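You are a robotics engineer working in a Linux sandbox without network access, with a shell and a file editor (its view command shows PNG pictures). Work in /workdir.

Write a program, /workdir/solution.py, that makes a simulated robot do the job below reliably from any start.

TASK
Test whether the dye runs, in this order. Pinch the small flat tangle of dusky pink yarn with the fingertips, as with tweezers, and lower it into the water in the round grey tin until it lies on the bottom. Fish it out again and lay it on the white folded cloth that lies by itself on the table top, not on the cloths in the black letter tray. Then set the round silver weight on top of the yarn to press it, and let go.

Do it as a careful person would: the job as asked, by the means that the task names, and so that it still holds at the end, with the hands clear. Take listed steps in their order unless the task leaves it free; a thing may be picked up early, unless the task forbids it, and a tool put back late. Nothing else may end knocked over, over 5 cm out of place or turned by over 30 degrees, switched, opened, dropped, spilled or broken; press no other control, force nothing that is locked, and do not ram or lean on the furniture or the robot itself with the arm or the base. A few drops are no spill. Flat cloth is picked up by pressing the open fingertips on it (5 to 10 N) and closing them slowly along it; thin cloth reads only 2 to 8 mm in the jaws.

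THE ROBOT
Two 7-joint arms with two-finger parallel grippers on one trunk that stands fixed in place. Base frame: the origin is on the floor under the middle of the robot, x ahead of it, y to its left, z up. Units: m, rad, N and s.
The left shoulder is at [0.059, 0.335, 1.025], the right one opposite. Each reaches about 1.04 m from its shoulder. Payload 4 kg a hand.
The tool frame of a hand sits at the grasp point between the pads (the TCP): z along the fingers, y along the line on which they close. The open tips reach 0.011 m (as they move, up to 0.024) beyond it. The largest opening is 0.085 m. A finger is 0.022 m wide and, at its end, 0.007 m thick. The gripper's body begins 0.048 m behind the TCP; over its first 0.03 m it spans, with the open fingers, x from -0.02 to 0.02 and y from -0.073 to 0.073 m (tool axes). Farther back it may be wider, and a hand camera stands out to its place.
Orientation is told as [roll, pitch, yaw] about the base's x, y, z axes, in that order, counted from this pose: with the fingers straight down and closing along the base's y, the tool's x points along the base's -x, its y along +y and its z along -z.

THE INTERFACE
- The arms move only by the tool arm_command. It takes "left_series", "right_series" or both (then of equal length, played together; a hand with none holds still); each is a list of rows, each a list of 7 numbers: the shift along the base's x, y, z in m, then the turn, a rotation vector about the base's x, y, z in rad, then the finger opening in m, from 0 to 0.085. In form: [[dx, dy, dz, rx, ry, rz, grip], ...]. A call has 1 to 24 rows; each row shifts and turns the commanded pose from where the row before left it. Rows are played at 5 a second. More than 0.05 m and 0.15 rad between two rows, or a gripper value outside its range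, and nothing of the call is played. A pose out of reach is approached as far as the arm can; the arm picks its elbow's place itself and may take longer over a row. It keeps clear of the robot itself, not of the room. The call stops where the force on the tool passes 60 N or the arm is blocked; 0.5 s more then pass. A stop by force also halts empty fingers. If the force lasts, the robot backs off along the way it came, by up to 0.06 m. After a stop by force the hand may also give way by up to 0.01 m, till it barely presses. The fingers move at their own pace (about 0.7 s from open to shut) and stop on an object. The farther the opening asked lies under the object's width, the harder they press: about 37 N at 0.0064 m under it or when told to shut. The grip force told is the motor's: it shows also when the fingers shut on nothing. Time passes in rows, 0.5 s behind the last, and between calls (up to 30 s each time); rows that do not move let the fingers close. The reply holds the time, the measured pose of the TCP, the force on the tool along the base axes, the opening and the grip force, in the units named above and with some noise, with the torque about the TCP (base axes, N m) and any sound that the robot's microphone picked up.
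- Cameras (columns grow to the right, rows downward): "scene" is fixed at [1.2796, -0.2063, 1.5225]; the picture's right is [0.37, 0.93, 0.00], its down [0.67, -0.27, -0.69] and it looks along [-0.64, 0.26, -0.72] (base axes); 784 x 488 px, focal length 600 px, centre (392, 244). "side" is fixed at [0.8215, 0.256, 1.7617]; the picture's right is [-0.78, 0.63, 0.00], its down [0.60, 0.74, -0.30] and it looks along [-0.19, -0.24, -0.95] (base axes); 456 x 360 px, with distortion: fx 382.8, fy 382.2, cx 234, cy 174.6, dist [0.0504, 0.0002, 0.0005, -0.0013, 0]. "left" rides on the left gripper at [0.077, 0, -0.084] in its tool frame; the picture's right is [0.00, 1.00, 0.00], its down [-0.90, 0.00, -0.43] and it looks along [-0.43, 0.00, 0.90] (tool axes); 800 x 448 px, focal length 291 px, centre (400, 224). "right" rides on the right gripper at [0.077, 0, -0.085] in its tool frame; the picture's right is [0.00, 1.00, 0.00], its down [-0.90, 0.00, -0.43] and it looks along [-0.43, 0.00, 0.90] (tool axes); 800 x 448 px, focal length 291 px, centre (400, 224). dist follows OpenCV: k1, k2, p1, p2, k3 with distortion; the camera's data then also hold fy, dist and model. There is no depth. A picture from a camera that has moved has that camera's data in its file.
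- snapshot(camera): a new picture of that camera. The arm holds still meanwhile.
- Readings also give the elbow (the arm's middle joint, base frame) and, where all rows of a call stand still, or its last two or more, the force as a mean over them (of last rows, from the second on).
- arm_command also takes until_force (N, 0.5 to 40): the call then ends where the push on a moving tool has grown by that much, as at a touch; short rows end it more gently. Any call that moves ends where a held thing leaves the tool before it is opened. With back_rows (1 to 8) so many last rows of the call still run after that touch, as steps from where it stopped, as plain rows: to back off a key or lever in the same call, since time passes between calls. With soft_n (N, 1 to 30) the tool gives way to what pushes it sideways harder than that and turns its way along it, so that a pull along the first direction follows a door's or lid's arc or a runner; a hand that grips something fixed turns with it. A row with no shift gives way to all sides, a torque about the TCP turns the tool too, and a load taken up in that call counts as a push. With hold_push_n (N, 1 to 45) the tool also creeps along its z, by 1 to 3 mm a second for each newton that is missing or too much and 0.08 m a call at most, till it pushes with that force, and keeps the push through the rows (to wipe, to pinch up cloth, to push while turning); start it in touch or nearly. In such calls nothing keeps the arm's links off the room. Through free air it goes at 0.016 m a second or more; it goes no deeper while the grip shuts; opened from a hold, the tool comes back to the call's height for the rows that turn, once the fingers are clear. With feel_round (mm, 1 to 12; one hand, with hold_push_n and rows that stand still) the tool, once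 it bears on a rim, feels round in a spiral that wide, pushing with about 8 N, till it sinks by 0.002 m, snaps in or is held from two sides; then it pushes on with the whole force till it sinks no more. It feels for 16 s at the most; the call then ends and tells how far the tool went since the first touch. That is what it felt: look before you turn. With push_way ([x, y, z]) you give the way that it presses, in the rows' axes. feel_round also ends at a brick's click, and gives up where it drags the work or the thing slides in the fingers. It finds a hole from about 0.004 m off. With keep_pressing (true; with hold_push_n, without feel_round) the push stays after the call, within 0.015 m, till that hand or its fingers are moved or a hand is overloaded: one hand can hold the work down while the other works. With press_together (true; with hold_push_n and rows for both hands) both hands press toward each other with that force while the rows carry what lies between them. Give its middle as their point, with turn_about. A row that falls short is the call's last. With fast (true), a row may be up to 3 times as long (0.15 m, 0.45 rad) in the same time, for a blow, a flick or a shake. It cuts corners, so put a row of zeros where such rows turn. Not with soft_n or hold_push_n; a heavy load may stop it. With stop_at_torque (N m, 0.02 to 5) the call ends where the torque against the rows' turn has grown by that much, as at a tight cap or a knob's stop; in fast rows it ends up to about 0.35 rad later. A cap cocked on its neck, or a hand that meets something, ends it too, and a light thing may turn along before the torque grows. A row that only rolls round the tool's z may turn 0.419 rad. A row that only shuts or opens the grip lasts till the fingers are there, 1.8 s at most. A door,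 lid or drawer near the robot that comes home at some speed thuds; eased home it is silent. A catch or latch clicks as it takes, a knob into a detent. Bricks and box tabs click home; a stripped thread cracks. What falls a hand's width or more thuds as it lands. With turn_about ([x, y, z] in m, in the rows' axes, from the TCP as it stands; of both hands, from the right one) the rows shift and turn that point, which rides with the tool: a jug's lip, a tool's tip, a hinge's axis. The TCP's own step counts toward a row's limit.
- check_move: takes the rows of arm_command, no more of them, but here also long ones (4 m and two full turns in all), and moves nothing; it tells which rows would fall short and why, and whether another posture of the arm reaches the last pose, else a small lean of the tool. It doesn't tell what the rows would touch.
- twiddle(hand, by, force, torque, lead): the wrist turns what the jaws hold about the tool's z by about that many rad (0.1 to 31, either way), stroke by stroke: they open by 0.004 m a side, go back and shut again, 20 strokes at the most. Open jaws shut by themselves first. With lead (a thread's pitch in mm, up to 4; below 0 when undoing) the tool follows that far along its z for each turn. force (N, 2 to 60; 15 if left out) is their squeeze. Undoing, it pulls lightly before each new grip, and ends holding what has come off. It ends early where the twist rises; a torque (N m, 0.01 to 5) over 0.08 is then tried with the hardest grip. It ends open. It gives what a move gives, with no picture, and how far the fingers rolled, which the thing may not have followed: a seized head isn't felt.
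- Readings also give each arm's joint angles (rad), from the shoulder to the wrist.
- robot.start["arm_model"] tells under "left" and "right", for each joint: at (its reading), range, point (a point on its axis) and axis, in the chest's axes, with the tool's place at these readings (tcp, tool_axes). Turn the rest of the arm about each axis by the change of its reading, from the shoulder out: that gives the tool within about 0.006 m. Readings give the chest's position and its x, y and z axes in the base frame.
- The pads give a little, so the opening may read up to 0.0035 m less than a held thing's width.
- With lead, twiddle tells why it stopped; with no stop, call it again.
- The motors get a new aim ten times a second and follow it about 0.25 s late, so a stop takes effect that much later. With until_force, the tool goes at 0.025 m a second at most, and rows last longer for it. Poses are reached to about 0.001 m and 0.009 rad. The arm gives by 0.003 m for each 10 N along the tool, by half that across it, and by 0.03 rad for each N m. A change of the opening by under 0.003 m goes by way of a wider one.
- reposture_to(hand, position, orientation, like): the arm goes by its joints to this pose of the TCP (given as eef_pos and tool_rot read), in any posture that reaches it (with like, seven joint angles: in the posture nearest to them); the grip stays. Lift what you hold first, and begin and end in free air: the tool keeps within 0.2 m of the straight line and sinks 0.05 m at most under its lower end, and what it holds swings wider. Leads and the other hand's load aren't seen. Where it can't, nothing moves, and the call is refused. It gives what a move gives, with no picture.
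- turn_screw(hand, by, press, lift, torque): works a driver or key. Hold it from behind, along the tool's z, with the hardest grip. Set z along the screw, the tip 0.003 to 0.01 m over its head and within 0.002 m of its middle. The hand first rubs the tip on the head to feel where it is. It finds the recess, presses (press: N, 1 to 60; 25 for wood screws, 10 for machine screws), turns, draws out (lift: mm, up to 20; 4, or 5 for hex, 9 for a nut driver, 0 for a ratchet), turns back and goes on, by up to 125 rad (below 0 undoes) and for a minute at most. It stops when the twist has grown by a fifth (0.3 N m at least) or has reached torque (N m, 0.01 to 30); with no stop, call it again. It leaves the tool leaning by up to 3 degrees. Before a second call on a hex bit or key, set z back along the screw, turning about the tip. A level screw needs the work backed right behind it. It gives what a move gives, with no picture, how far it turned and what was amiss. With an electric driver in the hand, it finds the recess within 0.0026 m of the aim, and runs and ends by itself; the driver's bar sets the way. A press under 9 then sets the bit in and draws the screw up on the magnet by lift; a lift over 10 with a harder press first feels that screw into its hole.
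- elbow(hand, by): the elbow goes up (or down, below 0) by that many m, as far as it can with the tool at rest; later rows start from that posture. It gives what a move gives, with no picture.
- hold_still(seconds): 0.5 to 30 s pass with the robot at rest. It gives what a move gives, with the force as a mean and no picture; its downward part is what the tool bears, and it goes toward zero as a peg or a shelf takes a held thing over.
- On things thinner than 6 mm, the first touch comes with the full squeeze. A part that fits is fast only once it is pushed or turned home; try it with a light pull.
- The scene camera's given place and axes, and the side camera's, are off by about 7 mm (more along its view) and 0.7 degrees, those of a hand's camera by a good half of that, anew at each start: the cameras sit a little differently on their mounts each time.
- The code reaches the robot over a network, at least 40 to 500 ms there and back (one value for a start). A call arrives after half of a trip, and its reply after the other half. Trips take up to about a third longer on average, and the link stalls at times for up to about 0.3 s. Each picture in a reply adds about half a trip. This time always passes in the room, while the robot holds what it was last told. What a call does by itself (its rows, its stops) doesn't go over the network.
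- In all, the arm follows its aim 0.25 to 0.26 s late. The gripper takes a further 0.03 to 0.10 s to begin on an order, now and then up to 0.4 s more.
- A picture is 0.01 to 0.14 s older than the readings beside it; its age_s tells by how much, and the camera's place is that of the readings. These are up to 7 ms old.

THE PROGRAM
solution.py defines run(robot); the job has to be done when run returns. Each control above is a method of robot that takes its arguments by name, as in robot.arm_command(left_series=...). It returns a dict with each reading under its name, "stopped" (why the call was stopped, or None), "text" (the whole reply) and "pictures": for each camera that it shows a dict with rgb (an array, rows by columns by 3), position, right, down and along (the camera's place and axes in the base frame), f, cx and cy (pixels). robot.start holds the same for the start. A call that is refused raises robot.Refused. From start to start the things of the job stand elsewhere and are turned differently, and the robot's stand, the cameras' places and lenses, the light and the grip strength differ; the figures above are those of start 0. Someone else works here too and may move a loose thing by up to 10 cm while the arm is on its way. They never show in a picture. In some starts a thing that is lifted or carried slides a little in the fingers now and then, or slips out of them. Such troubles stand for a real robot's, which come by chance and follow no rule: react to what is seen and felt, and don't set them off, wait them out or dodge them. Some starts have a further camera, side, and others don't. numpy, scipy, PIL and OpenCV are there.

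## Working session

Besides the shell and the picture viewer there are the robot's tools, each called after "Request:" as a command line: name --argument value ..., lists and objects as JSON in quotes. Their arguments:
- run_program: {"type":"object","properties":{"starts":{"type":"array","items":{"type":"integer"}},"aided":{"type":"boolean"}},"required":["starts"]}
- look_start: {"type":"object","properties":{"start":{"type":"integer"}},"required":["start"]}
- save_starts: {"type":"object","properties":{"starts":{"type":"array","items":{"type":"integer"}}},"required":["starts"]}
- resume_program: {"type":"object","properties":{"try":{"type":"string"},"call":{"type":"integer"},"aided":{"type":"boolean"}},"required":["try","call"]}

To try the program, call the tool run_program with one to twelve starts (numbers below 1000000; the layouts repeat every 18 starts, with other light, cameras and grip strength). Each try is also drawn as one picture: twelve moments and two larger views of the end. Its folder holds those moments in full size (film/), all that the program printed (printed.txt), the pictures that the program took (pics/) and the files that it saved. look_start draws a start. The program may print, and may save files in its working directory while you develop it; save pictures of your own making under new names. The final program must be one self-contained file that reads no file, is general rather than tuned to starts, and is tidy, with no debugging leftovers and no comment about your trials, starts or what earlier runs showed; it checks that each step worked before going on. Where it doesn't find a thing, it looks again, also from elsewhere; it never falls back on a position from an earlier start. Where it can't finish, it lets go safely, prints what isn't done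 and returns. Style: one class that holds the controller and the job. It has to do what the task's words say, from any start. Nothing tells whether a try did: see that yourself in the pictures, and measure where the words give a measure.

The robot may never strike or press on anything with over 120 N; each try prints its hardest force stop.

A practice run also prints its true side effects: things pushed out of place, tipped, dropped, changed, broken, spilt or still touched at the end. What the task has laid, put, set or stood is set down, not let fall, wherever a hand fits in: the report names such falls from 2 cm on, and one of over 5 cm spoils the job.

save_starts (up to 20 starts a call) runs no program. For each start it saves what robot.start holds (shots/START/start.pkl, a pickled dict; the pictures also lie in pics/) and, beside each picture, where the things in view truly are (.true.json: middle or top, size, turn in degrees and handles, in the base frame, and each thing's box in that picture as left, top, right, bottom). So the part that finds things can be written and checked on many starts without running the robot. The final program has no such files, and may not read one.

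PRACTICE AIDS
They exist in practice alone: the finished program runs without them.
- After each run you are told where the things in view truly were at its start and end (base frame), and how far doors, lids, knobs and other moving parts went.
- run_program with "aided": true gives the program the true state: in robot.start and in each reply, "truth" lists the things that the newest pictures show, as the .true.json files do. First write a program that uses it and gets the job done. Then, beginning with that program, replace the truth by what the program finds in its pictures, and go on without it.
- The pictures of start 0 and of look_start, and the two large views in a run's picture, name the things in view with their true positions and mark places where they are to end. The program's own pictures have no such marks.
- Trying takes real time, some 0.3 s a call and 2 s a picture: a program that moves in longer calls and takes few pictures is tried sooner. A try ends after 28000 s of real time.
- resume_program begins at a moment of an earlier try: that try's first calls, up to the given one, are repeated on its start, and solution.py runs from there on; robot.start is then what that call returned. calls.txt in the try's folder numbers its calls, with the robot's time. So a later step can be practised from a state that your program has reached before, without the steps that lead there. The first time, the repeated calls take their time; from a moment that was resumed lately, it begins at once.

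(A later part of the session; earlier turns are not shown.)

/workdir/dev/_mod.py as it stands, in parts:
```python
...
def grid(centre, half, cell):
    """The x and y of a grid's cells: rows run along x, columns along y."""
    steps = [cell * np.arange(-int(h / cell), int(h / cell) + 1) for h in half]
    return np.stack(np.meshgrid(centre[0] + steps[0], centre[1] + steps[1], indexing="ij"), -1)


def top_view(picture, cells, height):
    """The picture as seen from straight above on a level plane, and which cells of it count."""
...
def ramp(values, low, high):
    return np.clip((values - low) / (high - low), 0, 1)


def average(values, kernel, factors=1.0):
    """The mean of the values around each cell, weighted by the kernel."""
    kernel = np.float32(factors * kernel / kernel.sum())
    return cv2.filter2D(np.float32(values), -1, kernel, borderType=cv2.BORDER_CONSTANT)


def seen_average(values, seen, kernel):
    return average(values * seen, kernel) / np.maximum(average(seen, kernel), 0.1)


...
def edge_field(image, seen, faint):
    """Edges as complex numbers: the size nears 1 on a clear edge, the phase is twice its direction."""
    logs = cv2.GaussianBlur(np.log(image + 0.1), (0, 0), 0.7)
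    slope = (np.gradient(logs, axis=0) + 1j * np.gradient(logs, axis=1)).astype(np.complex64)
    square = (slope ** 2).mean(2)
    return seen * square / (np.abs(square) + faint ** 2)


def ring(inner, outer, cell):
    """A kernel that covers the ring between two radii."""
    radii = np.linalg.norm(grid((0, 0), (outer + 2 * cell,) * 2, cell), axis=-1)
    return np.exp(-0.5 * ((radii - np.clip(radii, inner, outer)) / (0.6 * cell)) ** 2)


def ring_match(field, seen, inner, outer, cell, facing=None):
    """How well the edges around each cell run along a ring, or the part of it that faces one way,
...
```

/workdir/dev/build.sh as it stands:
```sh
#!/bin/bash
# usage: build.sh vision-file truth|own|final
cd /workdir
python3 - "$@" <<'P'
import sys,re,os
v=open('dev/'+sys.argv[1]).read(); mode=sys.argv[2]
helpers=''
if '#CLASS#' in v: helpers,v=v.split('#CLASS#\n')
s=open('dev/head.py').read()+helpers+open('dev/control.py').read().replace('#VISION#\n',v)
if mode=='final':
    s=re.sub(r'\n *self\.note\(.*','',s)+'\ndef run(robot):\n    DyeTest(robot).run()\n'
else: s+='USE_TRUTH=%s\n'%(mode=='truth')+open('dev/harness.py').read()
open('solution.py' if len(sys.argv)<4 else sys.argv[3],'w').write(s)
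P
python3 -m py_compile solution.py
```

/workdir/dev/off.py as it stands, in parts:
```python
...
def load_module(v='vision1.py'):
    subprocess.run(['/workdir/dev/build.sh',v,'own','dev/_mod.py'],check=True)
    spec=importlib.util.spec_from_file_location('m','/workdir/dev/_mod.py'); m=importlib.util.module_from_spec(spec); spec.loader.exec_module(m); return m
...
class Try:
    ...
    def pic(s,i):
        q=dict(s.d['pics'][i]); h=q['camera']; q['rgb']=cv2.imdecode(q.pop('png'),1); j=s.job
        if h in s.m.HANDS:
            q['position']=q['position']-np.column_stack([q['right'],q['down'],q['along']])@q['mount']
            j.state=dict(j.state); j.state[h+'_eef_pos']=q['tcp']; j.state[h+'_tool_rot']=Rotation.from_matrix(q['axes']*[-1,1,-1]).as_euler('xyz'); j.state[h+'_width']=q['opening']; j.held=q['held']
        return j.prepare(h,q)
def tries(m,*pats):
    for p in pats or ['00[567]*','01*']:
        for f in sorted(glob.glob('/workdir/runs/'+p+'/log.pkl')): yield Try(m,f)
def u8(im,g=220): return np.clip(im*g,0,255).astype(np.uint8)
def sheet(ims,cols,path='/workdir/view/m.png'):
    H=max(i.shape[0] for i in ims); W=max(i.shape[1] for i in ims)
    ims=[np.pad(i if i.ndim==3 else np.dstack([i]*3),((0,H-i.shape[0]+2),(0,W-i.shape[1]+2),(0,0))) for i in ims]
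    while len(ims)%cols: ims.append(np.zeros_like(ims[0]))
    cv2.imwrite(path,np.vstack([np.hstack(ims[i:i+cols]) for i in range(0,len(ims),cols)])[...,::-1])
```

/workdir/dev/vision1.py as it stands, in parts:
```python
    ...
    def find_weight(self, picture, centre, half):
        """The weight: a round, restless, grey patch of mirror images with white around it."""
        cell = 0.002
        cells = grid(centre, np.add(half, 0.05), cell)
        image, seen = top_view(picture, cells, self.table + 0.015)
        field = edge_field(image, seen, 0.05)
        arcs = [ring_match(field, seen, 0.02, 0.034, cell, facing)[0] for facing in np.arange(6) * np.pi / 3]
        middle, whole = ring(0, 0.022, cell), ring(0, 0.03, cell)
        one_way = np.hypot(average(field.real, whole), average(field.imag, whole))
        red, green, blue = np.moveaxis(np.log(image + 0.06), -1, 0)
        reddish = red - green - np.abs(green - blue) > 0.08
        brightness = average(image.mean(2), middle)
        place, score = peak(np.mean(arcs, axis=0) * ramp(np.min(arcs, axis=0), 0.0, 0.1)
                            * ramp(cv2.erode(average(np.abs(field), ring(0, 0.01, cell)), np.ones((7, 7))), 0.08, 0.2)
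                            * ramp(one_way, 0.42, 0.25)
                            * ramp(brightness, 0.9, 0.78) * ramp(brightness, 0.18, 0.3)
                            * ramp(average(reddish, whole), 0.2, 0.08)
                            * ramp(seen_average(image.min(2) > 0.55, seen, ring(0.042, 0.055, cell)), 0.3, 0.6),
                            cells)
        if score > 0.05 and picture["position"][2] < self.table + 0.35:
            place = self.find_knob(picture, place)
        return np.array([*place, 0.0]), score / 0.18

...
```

```bash
cd /workdir; awk '/Setback: ~w2/{exit} {print}' runs/014_start67/trace.txt | cut -c1-200 | grep -v "NOTE size" | sed -e 's/ q\[.*\] e[0-9.]*//' | head -190
```

```text
PRINT reposture [0.213, 0.297, 0.079, 1.405, 0.049, 0.974, -0.155]
NOTE pic 0 left yarn [0.65, -0.014, 0.746] y-74.0 t0 weight [0.583, 0.496, 0.766] y-125.0 t0
NOTE contrast 0.3162
NOTE contrast 0.3476
r t13.4 n24  [0.6, -0.248, 1.1071] F[-0.2, -0.4, -0.3] w0.0852 g0  
r t15.2 n6  [0.6297, -0.2606, 1.1116] F[-0.4, -0.8, -0.5] w0.0852 g0  
NOTE pic 1 right yarn [0.65, -0.014, 0.746] y-74.0 t0 weight [0.583, 0.496, 0.766] y-125.0 t0
NOTE contrast 0.2948
NOTE contrast 0.2803
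NOTE pic 2 left yarn [0.65, -0.014, 0.746] y-74.0 t0 weight [0.583, 0.496, 0.766] y-125.0 t0
NOTE pic 3 right yarn [0.65, -0.014, 0.746] y-74.0 t0 weight [0.583, 0.496, 0.766] y-125.0 t0
NOTE det tin 1.49 err [-1.6 -1. ] 
NOTE det weight 0.92 err [  86.6 -883.6] 
NOTE det yarn 2.31 err [-2.1 -0.4] -4.0
NOTE det cloth 1.67 err [0.3 1.3] 2.0
l t21.6 n8  [0.5796, 0.1497, 1.11] F[-0.1, 0.3, 0.5] w0.0853 g0  
r t23.8 n8  [0.5791, -0.1505, 1.1107] F[0.1, -0.2, 0.2] w0.0852 g0  
NOTE pic 4 left yarn [0.65, -0.014, 0.746] y-74.0 t0 weight [0.583, 0.496, 0.766] y-125.0 t0
NOTE pic 5 right yarn [0.65, -0.014, 0.746] y-74.0 t0 weight [0.583, 0.496, 0.766] y-125.0 t0
NOTE det weight 1.75 err [ 1.7 -7. ] 
l t27.0 n8  [0.63, 0.2603, 1.1109] F[-0.4, 0.4, -0.3] w0.0853 g0  
r t30.0 n12  [0.6423, -0.016, 0.84] F[0.8, -0.8, 0.1] w0.0852 g0  
NOTE pic 6 right yarn [0.65, -0.014, 0.746] y-74.0 t0 weight [0.583, 0.496, 0.766] y-125.0 t0
NOTE det yarn 2.30 err [-2.  -0.7] -2.0
r t31.9 n5  [0.6425, -0.0158, 0.8394] F[0.0, 0.1, -0.2] w0.0544 g0  
r t36.9 n24 3.0 [0.6431, -0.0158, 0.7622] F[-1.2, -0.9, 1.2] w0.0544 g0 stopped in row 21 (right hand): touch 
r t37.7 n1  [0.6429, -0.016, 0.7666] F[-0.1, 0.5, 0.0] w0.0544 g0  
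NOTE pic 7 right yarn [0.707, -0.043, 0.746] y-81.0 t0 weight [0.583, 0.496, 0.766] y-125.0 t0
NOTE det yarn 2.01 err [2.2 1.5] -3.0
PRINT Setback: the yarn no longer lies between the fingertips
r t38.8 n1  [0.6429, -0.016, 0.7663] F[0.0, -0.2, -0.1] w0.0544 g0  
r t40.5 n6  [0.643, -0.016, 0.8383] F[0.3, 0.1, -0.5] w0.0544 g0  
r t44.0 n14  [0.6303, -0.2613, 1.1098] F[0.4, 0.8, 0.2] w0.0854 g0  
NOTE pic 8 left yarn [0.707, -0.043, 0.746] y-81.0 t0 weight [0.583, 0.496, 0.766] y-125.0 t0
NOTE pic 9 right yarn [0.707, -0.043, 0.746] y-81.0 t0 weight [0.583, 0.496, 0.766] y-125.0 t0
NOTE det tin 1.48 err [-1.9 -1. ] 
NOTE det weight 0.97 err [  86.  -883.5] 
NOTE det yarn 2.29 err [-2.4 -1.1] -4.0
NOTE det cloth 1.66 err [0.3 1.4] 2.0
l t50.5 n8  [0.5794, 0.1494, 1.111] F[0.4, -0.5, -0.3] w0.0853 g0  
r t52.8 n8  [0.5801, -0.1499, 1.1087] F[0.3, -0.4, 1.0] w0.0854 g0  
NOTE pic 10 left yarn [0.707, -0.043, 0.746] y-81.0 t0 weight [0.583, 0.496, 0.766] y-125.0 t0
NOTE pic 11 right yarn [0.707, -0.043, 0.746] y-81.0 t0 weight [0.583, 0.496, 0.766] y-125.0 t0
NOTE det weight 1.61 err [ 1.4 -7.9] 
l t56.0 n8  [0.6304, 0.2609, 1.1115] F[0.3, -0.2, -0.7] w0.0853 g0  
r t59.1 n12  [0.6999, -0.0457, 0.8377] F[0.6, -0.2, -0.4] w0.0854 g0  
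NOTE pic 12 right yarn [0.707, -0.043, 0.746] y-81.0 t0 weight [0.583, 0.496, 0.766] y-125.0 t0
NOTE det tin 0.48 err [11.7 48.6] 
NOTE det yarn 2.16 err [-2.3 -0.6] -2.0
r t61.0 n5  [0.6995, -0.0445, 0.8371] F[-0.3, 0.0, 0.0] w0.0540 g0  
r t65.7 n24 3.0 [0.6996, -0.0447, 0.7623] F[-0.4, 0.0, 1.4] w0.0543 g0 stopped in row 21 (right hand): touch 
r t66.6 n1  [0.6997, -0.0446, 0.7662] F[0.3, -0.2, -0.2] w0.0543 g0  
NOTE pic 13 right yarn [0.707, -0.043, 0.746] y-81.0 t0 weight [0.583, 0.496, 0.766] y-125.0 t0
NOTE det yarn 2.14 err [-1.7 -0.2] -2.0
r t68.0 n1  [0.7, -0.0443, 0.767] F[-0.7, 0.8, 2.0] w0.0211 g28  
r t71.0 n6  [0.6991, -0.0447, 0.8399] F[0.1, -0.2, -0.5] w0.0211 g28  
r t73.2 n14  [0.6655, -0.174, 0.84] F[0.8, -1.5, -0.5] w0.0001 g22 stopped in row 9 (right hand): the held thing left the tool 
PRINT Setback: the yarn slipped out of the fingers
r t76.3 n12  [0.6303, -0.258, 1.1094] F[-0.7, 0.4, -0.4] w0.0851 g0  
NOTE pic 14 left yarn [0.695, -0.08, 0.746] y-80.0 t0 weight [0.583, 0.496, 0.766] y-125.0 t0
NOTE pic 15 right yarn [0.695, -0.08, 0.746] y-80.0 t0 weight [0.583, 0.496, 0.766] y-125.0 t0
NOTE det tin 1.48 err [-2.  -1.1] 
NOTE det weight 0.87 err [  86.7 -883.5] 
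NOTE det yarn 2.23 err [-2.8 -1. ] -4.0
NOTE det cloth 1.66 err [0.3 1.2] 2.0
l t83.4 n8  [0.5806, 0.1497, 1.1103] F[0.3, -0.7, -0.8] w0.0853 g0  
r t85.6 n8  [0.5807, -0.1473, 1.1089] F[0.2, 0.2, -0.5] w0.0851 g0  
NOTE pic 16 left yarn [0.695, -0.08, 0.746] y-80.0 t0 weight [0.583, 0.496, 0.766] y-125.0 t0
NOTE pic 17 right yarn [0.695, -0.08, 0.746] y-80.0 t0 weight [0.583, 0.496, 0.766] y-125.0 t0
NOTE det weight 1.67 err [ 1.7 -7. ] 
l t88.8 n8  [0.6306, 0.2608, 1.1105] F[0.7, 0.1, -0.1] w0.0853 g0  
r t91.8 n12  [0.6885, -0.0791, 0.8369] F[0.0, -0.2, -0.7] w0.0851 g0  
NOTE pic 18 right yarn [0.695, -0.08, 0.746] y-80.0 t0 weight [0.583, 0.496, 0.766] y-125.0 t0
NOTE det tin 0.64 err [22.4 58.4] 
NOTE det yarn 2.15 err [-2.7 -0.7] -2.0
r t93.8 n5  [0.6888, -0.079, 0.8372] F[0.0, 0.0, 0.2] w0.0546 g0  
r t98.5 n24 3.0 [0.6875, -0.0789, 0.7623] F[0.3, -0.5, 0.1] w0.0546 g0 stopped in row 20 (right hand): touch 
r t99.3 n1  [0.6876, -0.079, 0.7669] F[0.5, -0.9, 0.4] w0.0546 g0  
NOTE pic 19 right yarn [0.695, -0.08, 0.746] y-80.0 t0 weight [0.583, 0.496, 0.766] y-125.0 t0
NOTE det yarn 2.13 err [-2.   0.2] -2.0
r t100.8 n1  [0.6878, -0.0789, 0.767] F[-0.4, 0.1, 0.1] w0.0212 g27  
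r t103.7 n6  [0.6882, -0.0794, 0.8402] F[0.4, -0.2, -0.1] w0.0212 g27  
r t106.7 n12  [0.6371, -0.2705, 0.8403] F[0.9, 0.5, -1.0] w0.0212 g28  
NOTE pic 20 right yarn [0.644, -0.27, 0.82] y-82.0 t1 weight [0.583, 0.496, 0.766] y-125.0 t0
NOTE det tin 1.49 err [-1.   0.8] 
r t108.5 n5  [0.6578, -0.2663, 0.8398] F[0.2, 0.7, 0.4] w0.0212 g28  
r t113.0 n22 3.0 [0.658, -0.2667, 0.773] F[0.6, -0.1, 0.4] w0.0205 g28 stopped in row 19 (right hand): touch 
NOTE bottom 0.0034 0.0 yarn [0.666, -0.266, 0.751] t1
r t118.0 n1  [0.6581, -0.2668, 0.773] F[0.5, 0.9, -0.2] w0.0526 g0  
r t120.0 n6  [0.6571, -0.2662, 0.8525] F[-1.0, 0.6, -0.2] w0.0526 g0  
r t121.8 n6  [0.6281, -0.2676, 0.8875] F[0.2, 0.8, -0.2] w0.0853 g0  
NOTE pic 21 right yarn [0.667, -0.266, 0.76] y-82.0 t0 weight [0.583, 0.496, 0.766] y-125.0 t0
NOTE det yarn 1.99 err [-5.9 -0.7] -3.0
NOTE det tin 1.54 err [-0.5  0.5] 
r t124.7 n10  [0.6298, -0.2578, 1.1093] F[-0.1, -0.6, -0.8] w0.0853 g0  
l t129.2 n19  [0.6637, -0.2617, 0.8441] F[0.6, 0.0, 0.0] w0.0853 g0  
NOTE pic 22 left yarn [0.667, -0.266, 0.76] y-82.0 t0 weight [0.583, 0.496, 0.766] y-125.0 t0
NOTE det tin 1.33 err [ 2.  -1.4] 
NOTE det yarn 1.93 err [-3.4 -1.9] -4.0
PRINT Setback: the left hand has no way to the yarn
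l t134.1 n19  [0.6309, 0.2611, 1.1104] F[-0.8, 0.0, 0.4] w0.0853 g0  
NOTE pic 23 left yarn [0.667, -0.266, 0.76] y-82.0 t0 weight [0.583, 0.496, 0.766] y-125.0 t0
NOTE pic 24 right yarn [0.667, -0.266, 0.76] y-82.0 t0 weight [0.583, 0.496, 0.766] y-125.0 t0
NOTE det tin 1.48 err [-1.8 -0.8] 
NOTE det weight 0.70 err [  86.6 -883.2] 
NOTE det yarn 2.02 err [-5.  -3.2] -7.0
NOTE det cloth 1.65 err [-4.8 -4.3] 2.0
l t140.9 n8  [0.5809, 0.1514, 1.1103] F[0.2, 0.0, 0.2] w0.0853 g0  
r t143.1 n8  [0.5809, -0.1473, 1.1091] F[0.3, -0.6, 0.8] w0.0853 g0  
NOTE pic 25 left yarn [0.667, -0.266, 0.76] y-82.0 t0 weight [0.583, 0.496, 0.766] y-125.0 t0
NOTE pic 26 right yarn [0.667, -0.266, 0.76] y-82.0 t0 weight [0.583, 0.496, 0.766] y-125.0 t0
NOTE det weight 1.71 err [ 2.4 -5.8] 
l t146.3 n8  [0.6301, 0.2616, 1.1111] F[-0.8, -0.2, -1.3] w0.0853 g0  
r t149.3 n12  [0.6556, -0.2674, 0.839] F[-0.1, -0.4, 0.2] w0.0853 g0  
NOTE pic 27 right yarn [0.667, -0.266, 0.76] y-82.0 t0 weight [0.583, 0.496, 0.766] y-125.0 t0
NOTE det tin 1.20 err [-0.3  0.7] 
NOTE det yarn 1.91 err [-5.  -0.2] -4.0
r t151.3 n5  [0.6553, -0.2645, 0.8378] F[0.9, 0.4, 0.3] w0.0542 g0  
r t155.1 n16 3.0 [0.6552, -0.2643, 0.777] F[-0.2, -0.6, 0.4] w0.0542 g0  
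NOTE pic 28 right yarn [0.667, -0.266, 0.76] y-82.0 t0 weight [0.583, 0.496, 0.766] y-125.0 t0
NOTE det yarn 1.95 err [-2.4  0.4] -3.0
r t156.6 n1  [0.6553, -0.2644, 0.7773] F[0.1, -0.3, 0.7] w0.0216 g28  
r t159.5 n6  [0.6554, -0.2652, 0.8423] F[-1.1, -0.3, -1.2] w0.0259 g10  
r t165.3 n23  [0.6622, 0.0413, 0.8406] F[-1.5, 1.1, 0.0] w0.0000 g15 stopped in row 16 (right hand): the held thing left the tool 
PRINT Setback: the yarn slipped out of the fingers
r t168.9 n15  [0.6321, -0.2629, 1.109] F[-0.4, 0.4, 0.5] w0.0855 g0  
NOTE pic 29 left yarn [0.674, -0.055, 0.746] y-69.0 t0 weight [0.583, 0.496, 0.766] y-125.0 t0
NOTE pic 30 right yarn [0.674, -0.055, 0.746] y-69.0 t0 weight [0.583, 0.496, 0.766] y-125.0 t0
NOTE det tin 1.50 err [-2.1 -1. ] 
NOTE det weight 0.84 err [  85.9 -883.7] 
NOTE det yarn 2.29 err [-2.4 -1.3] -3.0
NOTE det cloth 1.65 err [0.3 1.3] 2.0
l t174.9 n8  [0.5801, 0.1517, 1.1112] F[0.8, 0.1, 0.6] w0.0853 g0  
r t177.1 n8  [0.5821, -0.1527, 1.1095] F[-1.4, -0.8, -0.3] w0.0846 g0  
NOTE pic 31 left yarn [0.674, -0.055, 0.746] y-69.0 t0 weight [0.583, 0.496, 0.766] y-125.0 t0
NOTE pic 32 right yarn [0.674, -0.055, 0.746] y-69.0 t0 weight [0.583, 0.496, 0.766] y-125.0 t0
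NOTE det weight 1.69 err [ 2.4 -6. ] 
r t180.2 n8  [0.6312, -0.2625, 1.1088] F[0.1, 0.2, -0.3] w0.0846 g0  
l t183.4 n13  [0.6666, -0.0567, 0.8388] F[0.0, -0.7, 0.1] w0.0853 g0  
NOTE pic 33 left yarn [0.674, -0.055, 0.746] y-69.0 t0 weight [0.583, 0.496, 0.766] y-125.0 t0
NOTE det tin 0.52 err [17.1 64.1] 
NOTE det yarn 2.25 err [-0.1 -1.2] -2.0
l t185.3 n5  [0.6688, -0.0563, 0.8392] F[0.2, 0.0, 0.5] w0.0543 g0  
l t190.2 n24 3.0 [0.6695, -0.0567, 0.7624] F[0.3, -0.1, 0.4] w0.0543 g0 stopped in row 21 (left hand): touch 
l t190.9 n1  [0.6693, -0.0565, 0.7668] F[-0.4, -0.5, -0.4] w0.0543 g0  
NOTE pic 34 left yarn [0.674, -0.055, 0.746] y-69.0 t0 weight [0.583, 0.496, 0.766] y-125.0 t0
NOTE det yarn 2.25 err [ 0.3 -0.5] -3.0
l t192.2 n1  [0.6692, -0.0565, 0.7667] F[-0.5, -0.7, 0.9] w0.0218 g28  
l t195.5 n6  [0.6695, -0.0569, 0.8407] F[-0.2, 0.6, -0.6] w0.0000 g22 stopped in row 6 (left hand): the held thing left the tool 
PRINT Setback: the yarn slipped out of the fingers
l t199.1 n15  [0.63, 0.261, 1.1098] F[-0.4, -0.1, -0.8] w0.0850 g0  
NOTE pic 35 left yarn [0.673, -0.054, 0.746] y-68.0 t0 weight [0.583, 0.496, 0.766] y-125.0 t0
NOTE pic 36 right yarn [0.673, -0.054, 0.746] y-68.0 t0 weight [0.583, 0.496, 0.766] y-125.0 t0
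NOTE det tin 1.48 err [-1.5 -0.6] 
NOTE det weight 0.78 err [  87.1 -882.9] 
NOTE det yarn 2.28 err [-2.1 -1.2] -4.0
NOTE det cloth 1.66 err [0.6 1.3] 2.0
l t204.8 n8  [0.5795, 0.1511, 1.1097] F[-0.2, 0.2, 0.7] w0.0850 g0  
r t207.0 n8  [0.581, -0.1522, 1.1087] F[-1.0, -0.3, 0.3] w0.0848 g0  
NOTE pic 37 left yarn [0.673, -0.054, 0.746] y-68.0 t0 weight [0.583, 0.496, 0.766] y-125.0 t0
NOTE pic 38 right yarn [0.673, -0.054, 0.746] y-68.0 t0 weight [0.583, 0.496, 0.766] y-125.0 t0
NOTE det weight 1.72 err [ 1.4 -7. ] 
r t210.2 n8  [0.6305, -0.2623, 1.108] F[0.4, 0.1, -0.8] w0.0848 g0  
l t213.4 n13  [0.6659, -0.0568, 0.8384] F[-0.9, -0.1, 0.4] w0.0850 g0  
NOTE pic 39 left yarn [0.673, -0.054, 0.746] y-68.0 t0 weight [0.583, 0.496, 0.766] y-125.0 t0
NOTE det tin 0.49 err [16.9 64.8] 
NOTE det yarn 2.25 err [ 0.1 -1.2] -3.0
l t215.3 n5  [0.6687, -0.0559, 0.8375] F[0.5, 0.5, -0.4] w0.0546 g0  
l t220.0 n24 3.0 [0.6683, -0.0564, 0.7623] F[0.2, -0.4, 1.2] w0.0546 g0 stopped in row 21 (left hand): touch 
l t220.8 n1  [0.6682, -0.0559, 0.7668] F[0.3, 0.4, -0.1] w0.0546 g0  
NOTE pic 40 left yarn [0.673, -0.054, 0.746] y-68.0 t0 weight [0.583, 0.496, 0.766] y-125.0 t0
NOTE det yarn 2.26 err [ 0.5 -0.7] -3.0
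l t222.3 n1  [0.6682, -0.0558, 0.7663] F[-0.6, -0.3, 0.4] w0.0216 g28  
l t225.2 n6  [0.6676, -0.0562, 0.8406] F[0.7, 0.2, 0.2] w0.0216 g28  
l t231.1 n16  [0.6678, 0.2284, 0.8401] F[0.4, 0.6, -0.6] w0.0216 g28  
NOTE pic 41 left yarn [0.673, 0.227, 0.82] y-97.0 t0 weight [0.583, 0.496, 0.766] y-125.0 t0
NOTE det cloth 1.68 err [4.3 2. ] -1.0
l t233.0 n5  [0.6913, 0.226, 0.8404] F[0.5, 0.2, 0.1] w0.0216 g28  
l t237.2 n22 3.0 [0.692, 0.2259, 0.7771] F[0.3, 1.4, -0.5] w0.0216 g28 stopped in row 18 (left hand): touch 
l t238.4 n1  [0.6919, 0.226, 0.777] F[0.0, 0.3, 0.4] w0.0525 g0  
l t240.2 n6  [0.6915, 0.2261, 0.8535] F[-0.5, 0.7, 0.4] w0.0525 g0  
l t242.1 n6  [0.6612, 0.2322, 0.8889] F[0.3, -0.2, -0.1] w0.0853 g0  
NOTE pic 42 left yarn [0.697, 0.225, 0.757] y-97.0 t0 weight [0.583, 0.496, 0.766] y-125.0 t0
NOTE det yarn 2.13 err [-0.1 -0.8] -2.0
NOTE det cloth 1.63 err [-0.4  2.4] -2.0
l t245.3 n11  [0.5357, 0.4758, 0.8536] F[1.2, 1.1, 0.8] w0.0853 g0  
NOTE pic 43 left yarn [0.697, 0.225, 0.757] y-97.0 t0 weight [0.583, 0.496, 0.766] y-125.0 t0
NOTE det weight 2.12 err [ 2.1 -0.2] 
l t247.4 n6  [0.5809, 0.4963, 0.853] F[0.3, 0.4, 1.3] w0.0444 g0  
l t251.8 n22 3.0 [0.582, 0.4958, 0.7902] F[0.2, -0.3, 1.4] w0.0444 g1 stopped in row 19 (left hand): touch 
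```

```bash
cd /workdir; grep -B8 -A6 "blocked" runs/014_start55/trace.txt | cut -c1-260
```

```text
l t95.3 n15  [0.9717, 0.1959, 0.8552] F[-0.3, -0.4, 0.5] w0.0853 g0 q[0.2,1.2,0.2,0.6,-0.2,0.5,0.1] e1.16  
NOTE pic 12 left yarn [0.776, 0.085, 0.757] y-58.0 t0 weight [0.986, 0.192, 0.766] y-83.0 t0
NOTE det weight 1.71 err [ 2.3 -0.4] 
l t97.4 n5  [0.9779, 0.1921, 0.8563] F[-0.3, 0.3, 0.3] w0.0446 g0 q[0.2,1.3,0.2,0.5,-0.2,0.6,0.1] e1.15  
l t101.9 n23 3.0 [0.9781, 0.1916, 0.7915] F[-0.1, 0.8, -0.3] w0.0446 g0 q[0.2,1.4,0.2,0.5,-0.2,0.5,0.1] e1.11 stopped in row 19 (left hand): touch 
NOTE dome 0.0283 0.7679
l t102.8 n1  [0.9779, 0.1914, 0.8006] F[-1.3, -0.2, 0.4] w0.0446 g0 q[0.2,1.3,0.2,0.5,-0.2,0.5,0.1] e1.12  
l t104.1 n1  [0.9782, 0.1917, 0.801] F[0.9, 1.0, -1.2] w0.0160 g35 q[0.2,1.3,0.2,0.5,-0.2,0.5,0.1] e1.12  
l t108.1 n8  [0.9724, 0.1918, 0.816] F[0.1, -0.3, -3.6] w0.0160 g34 q[0.2,1.3,0.2,0.5,-0.2,0.5,0.1] e1.13 stopped in row 8 (left hand): the arm was blocked 
l t110.3 n7  [0.9779, 0.1914, 0.8444] F[0.4, 0.2, -2.7] w0.0160 g35 q[0.2,1.3,0.2,0.5,-0.2,0.5,0.1] e1.14  
NOTE lifted 0.016 weight [0.986, 0.19, 0.809] t1 [0.9877 0.1899 0.8346]
l t113.2 n11  [0.8229, 0.1124, 0.8454] F[-0.5, -0.7, -2.6] w0.0160 g34 q[0.3,0.9,0.0,1.4,-0.2,0.1,0.2] e1.27  
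l t114.5 n1  [0.8231, 0.1135, 0.845] F[-0.4, 0.3, -0.2] w0.0502 g0 q[0.3,0.9,-0.0,1.4,-0.2,0.0,0.2] e1.27  
PRINT Setback: ~w2
l t117.8 n13  [0.6297, 0.2595, 1.1103] F[0.2, 0.7, -1.5] w0.0849 g0 q[0.4,0.3,0.4,1.4,-0.1,1.0,-0.1] e1.43  
```

```bash
cd /workdir/dev; cat off.py mont.py; cat t8.py
```

```text
"""Offline access to logged tries."""
import pickle,glob,sys,os,subprocess,importlib.util,numpy as np,cv2
from scipy.spatial.transform import Rotation
def load_module(v='vision1.py'):
    subprocess.run(['/workdir/dev/build.sh',v,'own','dev/_mod.py'],check=True)
    spec=importlib.util.spec_from_file_location('m','/workdir/dev/_mod.py'); m=importlib.util.module_from_spec(spec); spec.loader.exec_module(m); return m
class Fake:
    def __init__(s,start): s.start=dict(start)
class Try:
    def __init__(s,m,path):
        s.m=m; s.name=path.split('/')[-2]; s.d=pickle.load(open(path,'rb')); s.job=m.DyeTest(Fake(s.d['start'])); s.job.note=lambda *a:s.notes.append(a); s.notes=[]
        for h in m.HANDS:
            s.job.state=dict(s.d['start']); s.job.held=None
            first=s.job.prepare(h,s.d['start']['pictures'][h])
            q=[p for p in s.d['pics'] if p['camera']==h][0]
            s.job.calibrate(h,[s.pic(q['id']),first])
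    def pic(s,i):
        q=dict(s.d['pics'][i]); h=q['camera']; q['rgb']=cv2.imdecode(q.pop('png'),1); j=s.job
        if h in s.m.HANDS:
            q['position']=q['position']-np.column_stack([q['right'],q['down'],q['along']])@q['mount']
            j.state=dict(j.state); j.state[h+'_eef_pos']=q['tcp']; j.state[h+'_tool_rot']=Rotation.from_matrix(q['axes']*[-1,1,-1]).as_euler('xyz'); j.state[h+'_width']=q['opening']; j.held=q['held']
        return j.prepare(h,q)
def tries(m,*pats):
    for p in pats or ['00[567]*','01*']:
        for f in sorted(glob.glob('/workdir/runs/'+p+'/log.pkl')): yield Try(m,f)
def u8(im,g=220): return np.clip(im*g,0,255).astype(np.uint8)
def sheet(ims,cols,path='/workdir/view/m.png'):
    H=max(i.shape[0] for i in ims); W=max(i.shape[1] for i in ims)
    ims=[np.pad(i if i.ndim==3 else np.dstack([i]*3),((0,H-i.shape[0]+2),(0,W-i.shape[1]+2),(0,0))) for i in ims]
    while len(ims)%cols: ims.append(np.zeros_like(ims[0]))
    cv2.imwrite(path,np.vstack([np.hstack(ims[i:i+cols]) for i in range(0,len(ims),cols)])[...,::-1])
import sys,numpy as np,cv2
out=sys.argv[1]; cols=int(sys.argv[2]); w=int(sys.argv[3]); ims=[]
for f in sys.argv[4:]:
    crop=None
    if ':' in f: f,c=f.split(':'); crop=[int(x) for x in c.split(',')]
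    im=cv2.imread(f)
    if crop: im=im[crop[1]:crop[3],crop[0]:crop[2]]
    im=cv2.resize(im,(w,int(im.shape[0]*w/im.shape[1])),interpolation=cv2.INTER_CUBIC if w>im.shape[1] else cv2.INTER_AREA)
    cv2.putText(im,'/'.join(f.split('/')[-3::2])[-28:-4],(4,14),0,.45,(0,255,255),1); ims.append(im)
h=max(i.shape[0] for i in ims); ims=[np.pad(i,((0,h-i.shape[0]),(0,0),(0,0))) for i in ims]
while len(ims)%cols: ims.append(np.zeros_like(ims[0]))
cv2.imwrite(out,np.vstack([np.hstack(ims[i:i+cols]) for i in range(0,len(ims),cols)]))
from off import *
m=load_module(); R={}
for t in tries(m,*(sys.argv[1:] or ['013*','00[567]*','01[02]*'])):
    for c in t.d['cases']:
        if c['name']!='weight' or (t.name in('010_start32','007_start32') and c['ids'][0]>9): continue
        i=c['ids'][0]; tr=t.d['pics'][i]['truth']['weight']; P=[t.pic(j) for j in c['ids']]
        t.job.known=dict(c['known']); t.job.table=c['table']
        g,sc=t.job.detect('weight',P,c['centre'],c['half'])
        if sc<1: continue
        k=('wide' if P[0]['tcp'][2]>1 else 'near' if m.gap(c['centre'],tr['centre'])<.03 else 'moved','tilted' if tr['tilt']>3 else 'high' if tr['centre'][2]>.785 else 'up')
        e=abs(m.gap(g,tr['centre'])-.024*np.sin(np.radians(tr['tilt'])))*1000
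        R.setdefault(k,[]).append((round(e,1),t.name[-7:],i))
for k,v in sorted(R.items()): print(k,len(v),np.median([x[0] for x in v]),sorted(v)[::-1][:3])
```

```bash
cd /workdir/dev; cat > t11.py <<'E'
from off import *
m=load_module()
t=next(tries(m,'014_start67'))
ims=[t.pic(i)['rgb'] for i in (2,3,4,5)]
sheet(ims,2)
E
python3 t11.py
```

```text
(no output)
```

View /workdir/view/m.png

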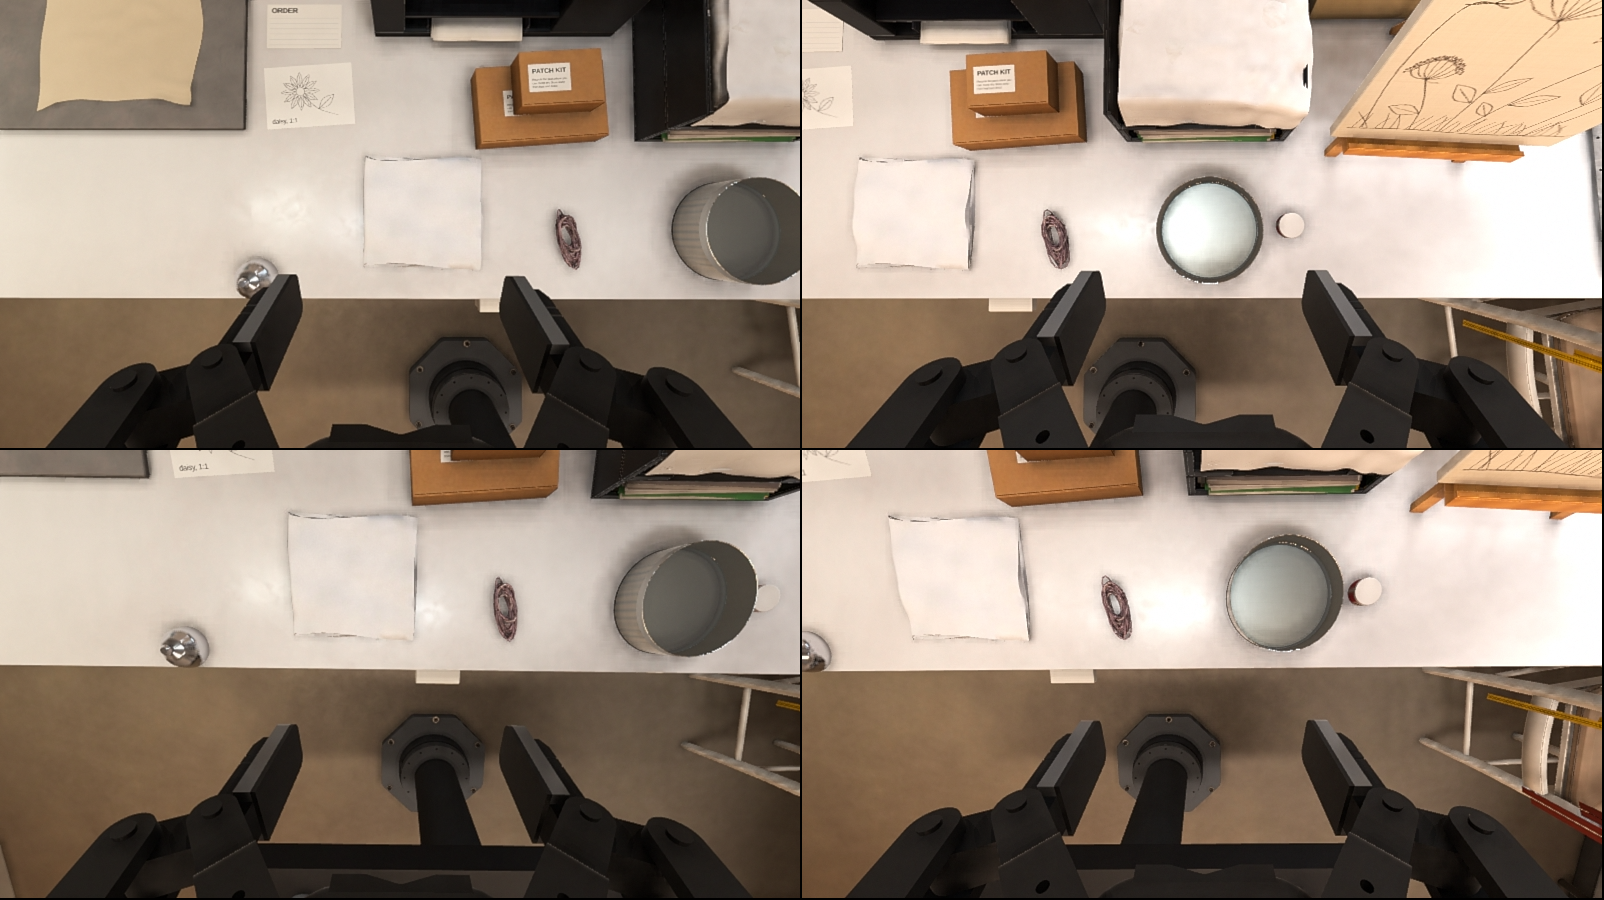

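```bash
cd /workdir/dev; cat > t12.py <<'E'
from off import *
m=load_module(); g=m.__dict__
from _mod import grid,top_view,edge_field,ring_match,ring,average,ramp,seen_average,peak
def factors(job,picture,centre,half):
    cell=.002; cells=grid(centre,np.add(half,.05),cell)
    image,seen=top_view(picture,cells,job.table+.015)
    field=edge_field(image,seen,.05)
    arcs=[ring_match(field,seen,.02,.034,cell,f)[0] for f in np.arange(6)*np.pi/3]
    middle,whole=ring(0,.022,cell),ring(0,.03,cell)
    one_way=np.hypot(average(field.real,whole),average(field.imag,whole))
    r,gr,b=np.moveaxis(np.log(image+.06),-1,0); reddish=r-gr-np.abs(gr-b)>.08
    br=average(image.mean(2),middle)
    rest=cv2.erode(average(np.abs(field),ring(0,.01,cell)),np.ones((7,7)))
    F=dict(arc=np.mean(arcs,0),minarc=np.min(arcs,0),rest=rest,oneway=one_way,br=br,red=average(reddish,whole),white=seen_average(image.min(2)>.55,seen,ring(.042,.055,cell)),
      rest2=average(np.abs(field),ring(0,.014,cell)),br2=average(image.mean(2),ring(0,.012,cell)),
      dark=average(image.mean(2)<.55,ring(0,.014,cell)))
    sc=F['arc']*ramp(F['minarc'],0,.1)*ramp(rest,.08,.2)*ramp(one_way,.42,.25)*ramp(br,.9,.78)*ramp(br,.18,.3)*ramp(F['red'],.2,.08)*ramp(F['white'],.3,.6)/.18
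    return cells,sc,F,image
rows=[];ims=[]
for t in tries(m,'00[567]*','01*'):
    done=0
    for c in t.d['cases']:
        if c['name']!='weight' or max(c['half'])<.2 or c['true'] is None: continue
        if t.name in('010_start32','007_start32') and c['ids'][0]>9: continue
        done+=1
        if done>(3 if t.name[:3]<'013' else 6): break
        t.job.table=c['table']; best=None
        for i in c['ids']:
            cells,sc,F,image=factors(t.job,t.pic(i),c['centre'],c['half'])
            near=np.linalg.norm(cells-c['true'][:2],axis=-1)<.05
            for kind,s in(('T',sc*near),('F',sc*~near)):
                k=np.unravel_index(s.argmax(),s.shape)
                row=(kind,t.name,i,float(s[k]),cells[k].round(2).tolist(),{n:float(v[k]) for n,v in F.items()},image[max(k[0]-25,0):k[0]+25,max(k[1]-25,0):k[1]+25])
                if kind=='F': rows.append(row)
                elif best is None or row[3]>best[3]: best=row
        rows.append(best)
pickle.dump(rows,open('/tmp/wrows.pkl','wb'))
E
time python3 t12.py; cat > t13.py <<'E'
from off import *
rows=pickle.load(open('/tmp/wrows.pkl','rb'))
T=[r for r in rows if r[0]=='T' and r[3]>.8]; F=sorted([r for r in rows if r[0]=='F'],key=lambda r:-r[3])
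print(len(T),[(r[1],r[2],round(r[3],2)) for r in rows if r[0]=='T' and r[3]<1.45])
for n in T[0][5]: print(n,np.percentile([r[5][n] for r in T],[0,2,10,50,90,98,100]).round(2))
for r in F[:14]: print(r[1],r[2],round(r[3],2),r[4],' '.join('%s %.2f'%kv for kv in r[5].items()))
T.sort(key=lambda r:r[3])
sheet([cv2.resize(u8(r[6]),(150,150)) for r in F[:20]+T[:20]],10)
E
python3 t13.py
```

```text
92 [('006_start31', 0, 1.37), ('012_start49', 2, 0.0), ('012_start49', 12, 0.0), ('014_start67', 2, 0.0), ('014_start67', 8, 0.02), ('014_start67', 14, 0.01)]
arc [0.25 0.29 0.31 0.36 0.42 0.44 0.47]
minarc [0.1  0.15 0.21 0.27 0.34 0.38 0.41]
rest [0.49 0.53 0.56 0.66 0.72 0.77 0.8 ]
oneway [0.   0.01 0.03 0.08 0.24 0.25 0.25]
br [0.48 0.5  0.53 0.57 0.64 0.66 0.67]
red [-0.   -0.    0.    0.    0.01  0.02  0.03]
white [0.64 0.65 0.7  0.97 1.   1.   1.  ]
rest2 [0.61 0.63 0.65 0.73 0.78 0.82 0.84]
br2 [0.47 0.49 0.53 0.62 0.71 0.79 0.83]
dark [0.23 0.25 0.36 0.49 0.68 0.79 0.82]
014_start67 9 0.97 [0.67, -0.39] arc 0.18 minarc 0.13 rest 0.20 oneway 0.01 br 0.75 red 0.04 white 0.87 rest2 0.50 br2 0.73 dark 0.24
014_start67 3 0.92 [0.67, -0.39] arc 0.17 minarc 0.11 rest 0.20 oneway 0.01 br 0.76 red 0.03 white 0.88 rest2 0.50 br2 0.74 dark 0.23
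014_start67 15 0.87 [0.67, -0.39] arc 0.17 minarc 0.12 rest 0.19 oneway 0.01 br 0.76 red 0.04 white 0.87 rest2 0.49 br2 0.75 dark 0.23
006_start31 1 0.86 [0.67, -0.38] arc 0.16 minarc 0.10 rest 0.26 oneway 0.05 br 0.70 red 0.04 white 0.77 rest2 0.49 br2 0.69 dark 0.33
006_start30 11 0.82 [1.0, -0.75] arc 0.15 minarc 0.11 rest 0.35 oneway 0.07 br 0.71 red 0.00 white 0.94 rest2 0.37 br2 0.74 dark 0.03
007_start23 3 0.77 [0.73, -0.43] arc 0.14 minarc 0.10 rest 0.20 oneway 0.02 br 0.72 red 0.07 white 1.00 rest2 0.48 br2 0.72 dark 0.24
006_start30 1 0.75 [0.99, -0.75] arc 0.13 minarc 0.11 rest 0.35 oneway 0.08 br 0.71 red 0.00 white 0.92 rest2 0.37 br2 0.74 dark 0.04
010_start43 3 0.74 [0.73, -0.49] arc 0.15 minarc 0.10 rest 0.24 oneway 0.04 br 0.62 red 0.09 white 0.68 rest2 0.56 br2 0.62 dark 0.43
010_start42 3 0.74 [0.77, -0.44] arc 0.15 minarc 0.09 rest 0.26 oneway 0.04 br 0.64 red 0.06 white 0.70 rest2 0.56 br2 0.62 dark 0.40
012_start49 3 0.73 [0.67, -0.39] arc 0.16 minarc 0.08 rest 0.26 oneway 0.02 br 0.68 red 0.05 white 0.86 rest2 0.53 br2 0.66 dark 0.34
007_start34 3 0.69 [1.0, -0.69] arc 0.12 minarc 0.12 rest 0.33 oneway 0.09 br 0.67 red 0.00 white 0.88 rest2 0.35 br2 0.70 dark 0.04
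010_start32 3 0.68 [0.72, -0.49] arc 0.17 minarc 0.10 rest 0.21 oneway 0.04 br 0.71 red 0.11 white 1.00 rest2 0.53 br2 0.69 dark 0.34
010_start44 14 0.67 [0.78, -0.44] arc 0.13 minarc 0.09 rest 0.21 oneway 0.01 br 0.74 red 0.08 white 1.00 rest2 0.51 br2 0.72 dark 0.23
014_start57 3 0.66 [0.91, -0.56] arc 0.14 minarc 0.09 rest 0.20 oneway 0.06 br 0.73 red -0.00 white 0.61 rest2 0.31 br2 0.74 dark 0.02
real	1m24.117s
user	1m22.984s
sys	0m1.599s
```

View /workdir/view/m.png

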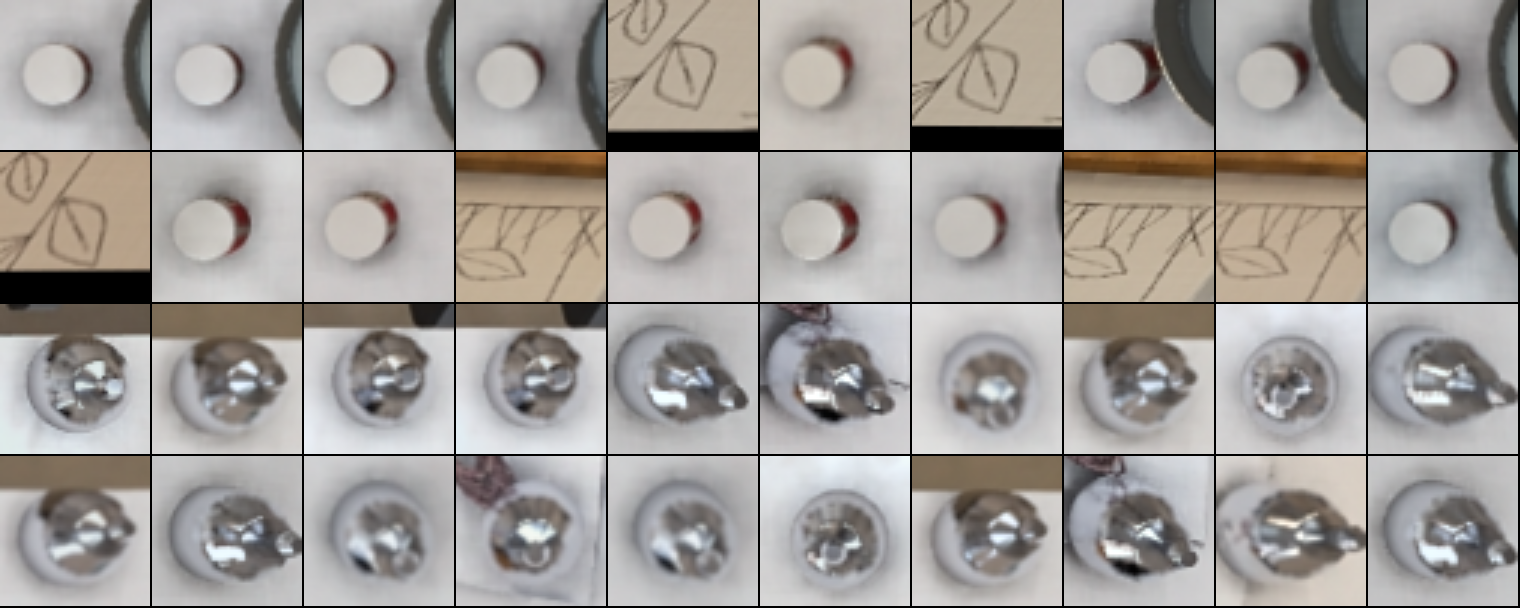

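```bash
cd /workdir/dev; sed -e 's/max(c\[.half.\])<.2 or/max(c["half"])>.2 or/' -e 's/if done>(3 if t.name\[:3\]<.013. else 6): break/pass/' -e 's/wrows/wrows2/' t12.py > t14.py; python3 t14.py; sed -e 's/wrows/wrows2/' -e 's/T.sort(key=lambda r:r\[3\])/T.sort(key=lambda r:r[5]["rest"])/' -e 's/F\[:14\]/F[:4]/' t13.py > t15.py; python3 t15.py
```

```text
192 []
arc [0.28 0.28 0.31 0.4  0.45 0.47 0.48]
minarc [0.1  0.13 0.21 0.31 0.37 0.4  0.42]
rest [0.41 0.5  0.55 0.7  0.79 0.82 0.85]
oneway [0.01 0.01 0.02 0.05 0.09 0.12 0.16]
br [0.46 0.47 0.49 0.54 0.61 0.65 0.67]
red [-0.   -0.    0.    0.    0.01  0.02  0.04]
white [0.69 0.72 0.76 0.94 1.   1.   1.  ]
rest2 [0.57 0.64 0.69 0.79 0.83 0.86 0.88]
br2 [0.4  0.41 0.45 0.56 0.72 0.81 0.84]
dark [0.23 0.26 0.37 0.58 0.76 0.81 0.89]
006_start21 15 0.15 [0.58, 0.16] arc 0.11 minarc 0.06 rest 0.32 oneway 0.12 br 0.24 red 0.00 white 0.53 rest2 0.43 br2 0.22 dark 1.00
012_start49 36 0.13 [0.82, 0.14] arc 0.10 minarc 0.02 rest 0.24 oneway 0.12 br 0.38 red 0.00 white 1.00 rest2 0.49 br2 0.28 dark 0.95
014_start67 62 0.11 [0.54, 0.28] arc 0.07 minarc 0.03 rest 0.41 oneway 0.03 br 0.27 red 0.00 white 0.71 rest2 0.53 br2 0.22 dark 1.00
010_start46 14 0.09 [0.58, 0.14] arc 0.11 minarc 0.07 rest 0.36 oneway 0.13 br 0.23 red 0.00 white 0.45 rest2 0.46 br2 0.21 dark 1.00
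```

```bash
cd /workdir/dev; sed -i 's/np.ones((7, 7))), 0.08, 0.2)/np.ones((7, 7))), 0.18, 0.4)/' vision1.py; grep -n "0.18, 0.4)" vision1.py; (time python3 ev.py weight -n '01[024]*' '013*' 2>&1 | tail -14) 2>&1 | cut -c1-330 & (sleep 5; python3 ev.py cloth,tin -n '01[24]*' '010_start3[6-9]' '010_start4*' 2>&1 | tail -32 | cut -c1-330); wait
```

```text
218:                            * ramp(cv2.erode(average(np.abs(field), ring(0, 0.01, cell)), np.ones((7, 7))), 0.18, 0.4)
013_start52 [19] ('weight', 'near') [-3.   5.1] 0 score 2.30
013_start52 [25] ('weight', 'near') [6.5 0.3] 0 score 1.60
013_start52 [28] ('weight', 'near') [ 6.5 -5.2] 0 score 1.53
013_start54 [15] ('weight', 'near') [5.8 2.1] 0 score 1.63
013_start54 [18] ('weight', 'near') [-3.2  4.8] 0 score 2.22
013_start54 [21] ('weight', 'near') [-2.1  4.3] 0 score 2.26
013_start54 [22] ('weight', 'near') [-2.5  4.9] 0 score 2.05
013_start54 [25] ('weight', 'near') [-2.9  4.6] 0 score 2.03
013_start54 [28] ('weight', 'near') [-2.8  3.8] 0 score 2.10
013_start54 [31] ('weight', 'near') [0.5 5.7] 0 score 1.80
013_start54 [34] ('weight', 'near') [ 7.1 -1.2] 0 score 1.70
013_start54 [40] ('weight', 'near') [1.3 4.5] 0 score 1.89
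('weight', 'near') 144 ok 144 mean [1.4 0.3 0. ] sd [2.5 3.6 0. ] max [ 8.5 17.2  0. ] score min/med 1.53 2.16 t 0.1 FALSE [(0.11, 'start67', 62, [0.54, 0.28]), (0.1, 'start49', 36, [0.82, 0.14])]
('weight', 'wide') 108 ok 99 mean [0.8 0.2 0. ] sd [3.7 8.7 0. ] max [11.7 22.4  0. ] score min/med 1.59 2.04 t 0.6 FALSE [(0.46, 'start57', 6, [0.96, -0.69]), (0.46, 'start57', 32, [0.96, -0.69])]

real	2m47.533s
user	2m42.575s
sys	0m3.633s
010_start40 [11] ('cloth', 'near') [-0.1 -2.7] 1 score 1.19
010_start43 [2, 3] ('tin', 'wide') [2.7 0.3] 0 score 1.19
('cloth', 'held') 22 ok 22 mean [2.3 0.5 1.9] sd [1.9 2.5 1.6] max [4.7 4.1 4. ] score min/med 1.44 1.59 t 0.1 FALSE [(0.41, 'start32', 10, [0.74, -0.1]), (0.35, 'tart122', 10, [0.74, -0.1])]
('cloth', 'near') 22 ok 22 mean [1.1 0.6 1.5] sd [1.9 2.4 1.8] max [5.4 4.3 5. ] score min/med 1.19 1.45 t 0.1 FALSE [(0.51, 'tart122', 11, [0.75, -0.09]), (0.49, 'start47', 16, [0.76, 0.04])]
('cloth', 'wide') 63 ok 63 mean [ 0.9 -0.9  1.6] sd [3.2 3.1 1.3] max [8.8 9.  4. ] score min/med 1.30 1.65 t 2.1 FALSE [(1.1, 'start49', 31, [0.87, 0.25]), (1.1, 'start49', 34, [0.87, 0.25])]
('tin', 'held') 23 ok 23 mean [0.4 0.4 0. ] sd [1.2 0.8 0. ] max [2.9 1.7 0. ] score min/med 1.43 1.55 t 0.0 FALSE [(0.48, 'start56', 6, [0.91, -0.32]), (0.39, 'tart122', 6, [0.55, -0.43])]
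('tin', 'near') 71 ok 45 mean [1.3 0.2 0. ] sd [1.3 0.8 0. ] max [3.9 1.8 0. ] score min/med 1.03 1.41 t 0.0 FALSE [(0.59, 'start67', 22, [0.86, -0.2]), (0.59, 'start40', 8, [0.95, -0.36])]
('tin', 'wide') 63 ok 63 mean [0.5 0.1 0. ] sd [2.1 1.2 0. ] max [5.8 2.4 0. ] score min/med 1.19 1.48 t 0.3 FALSE [(0.85, 'start48', 2, [0.96, -0.21]), (0.84, 'start55', 2, [0.43, -0.17])]
```

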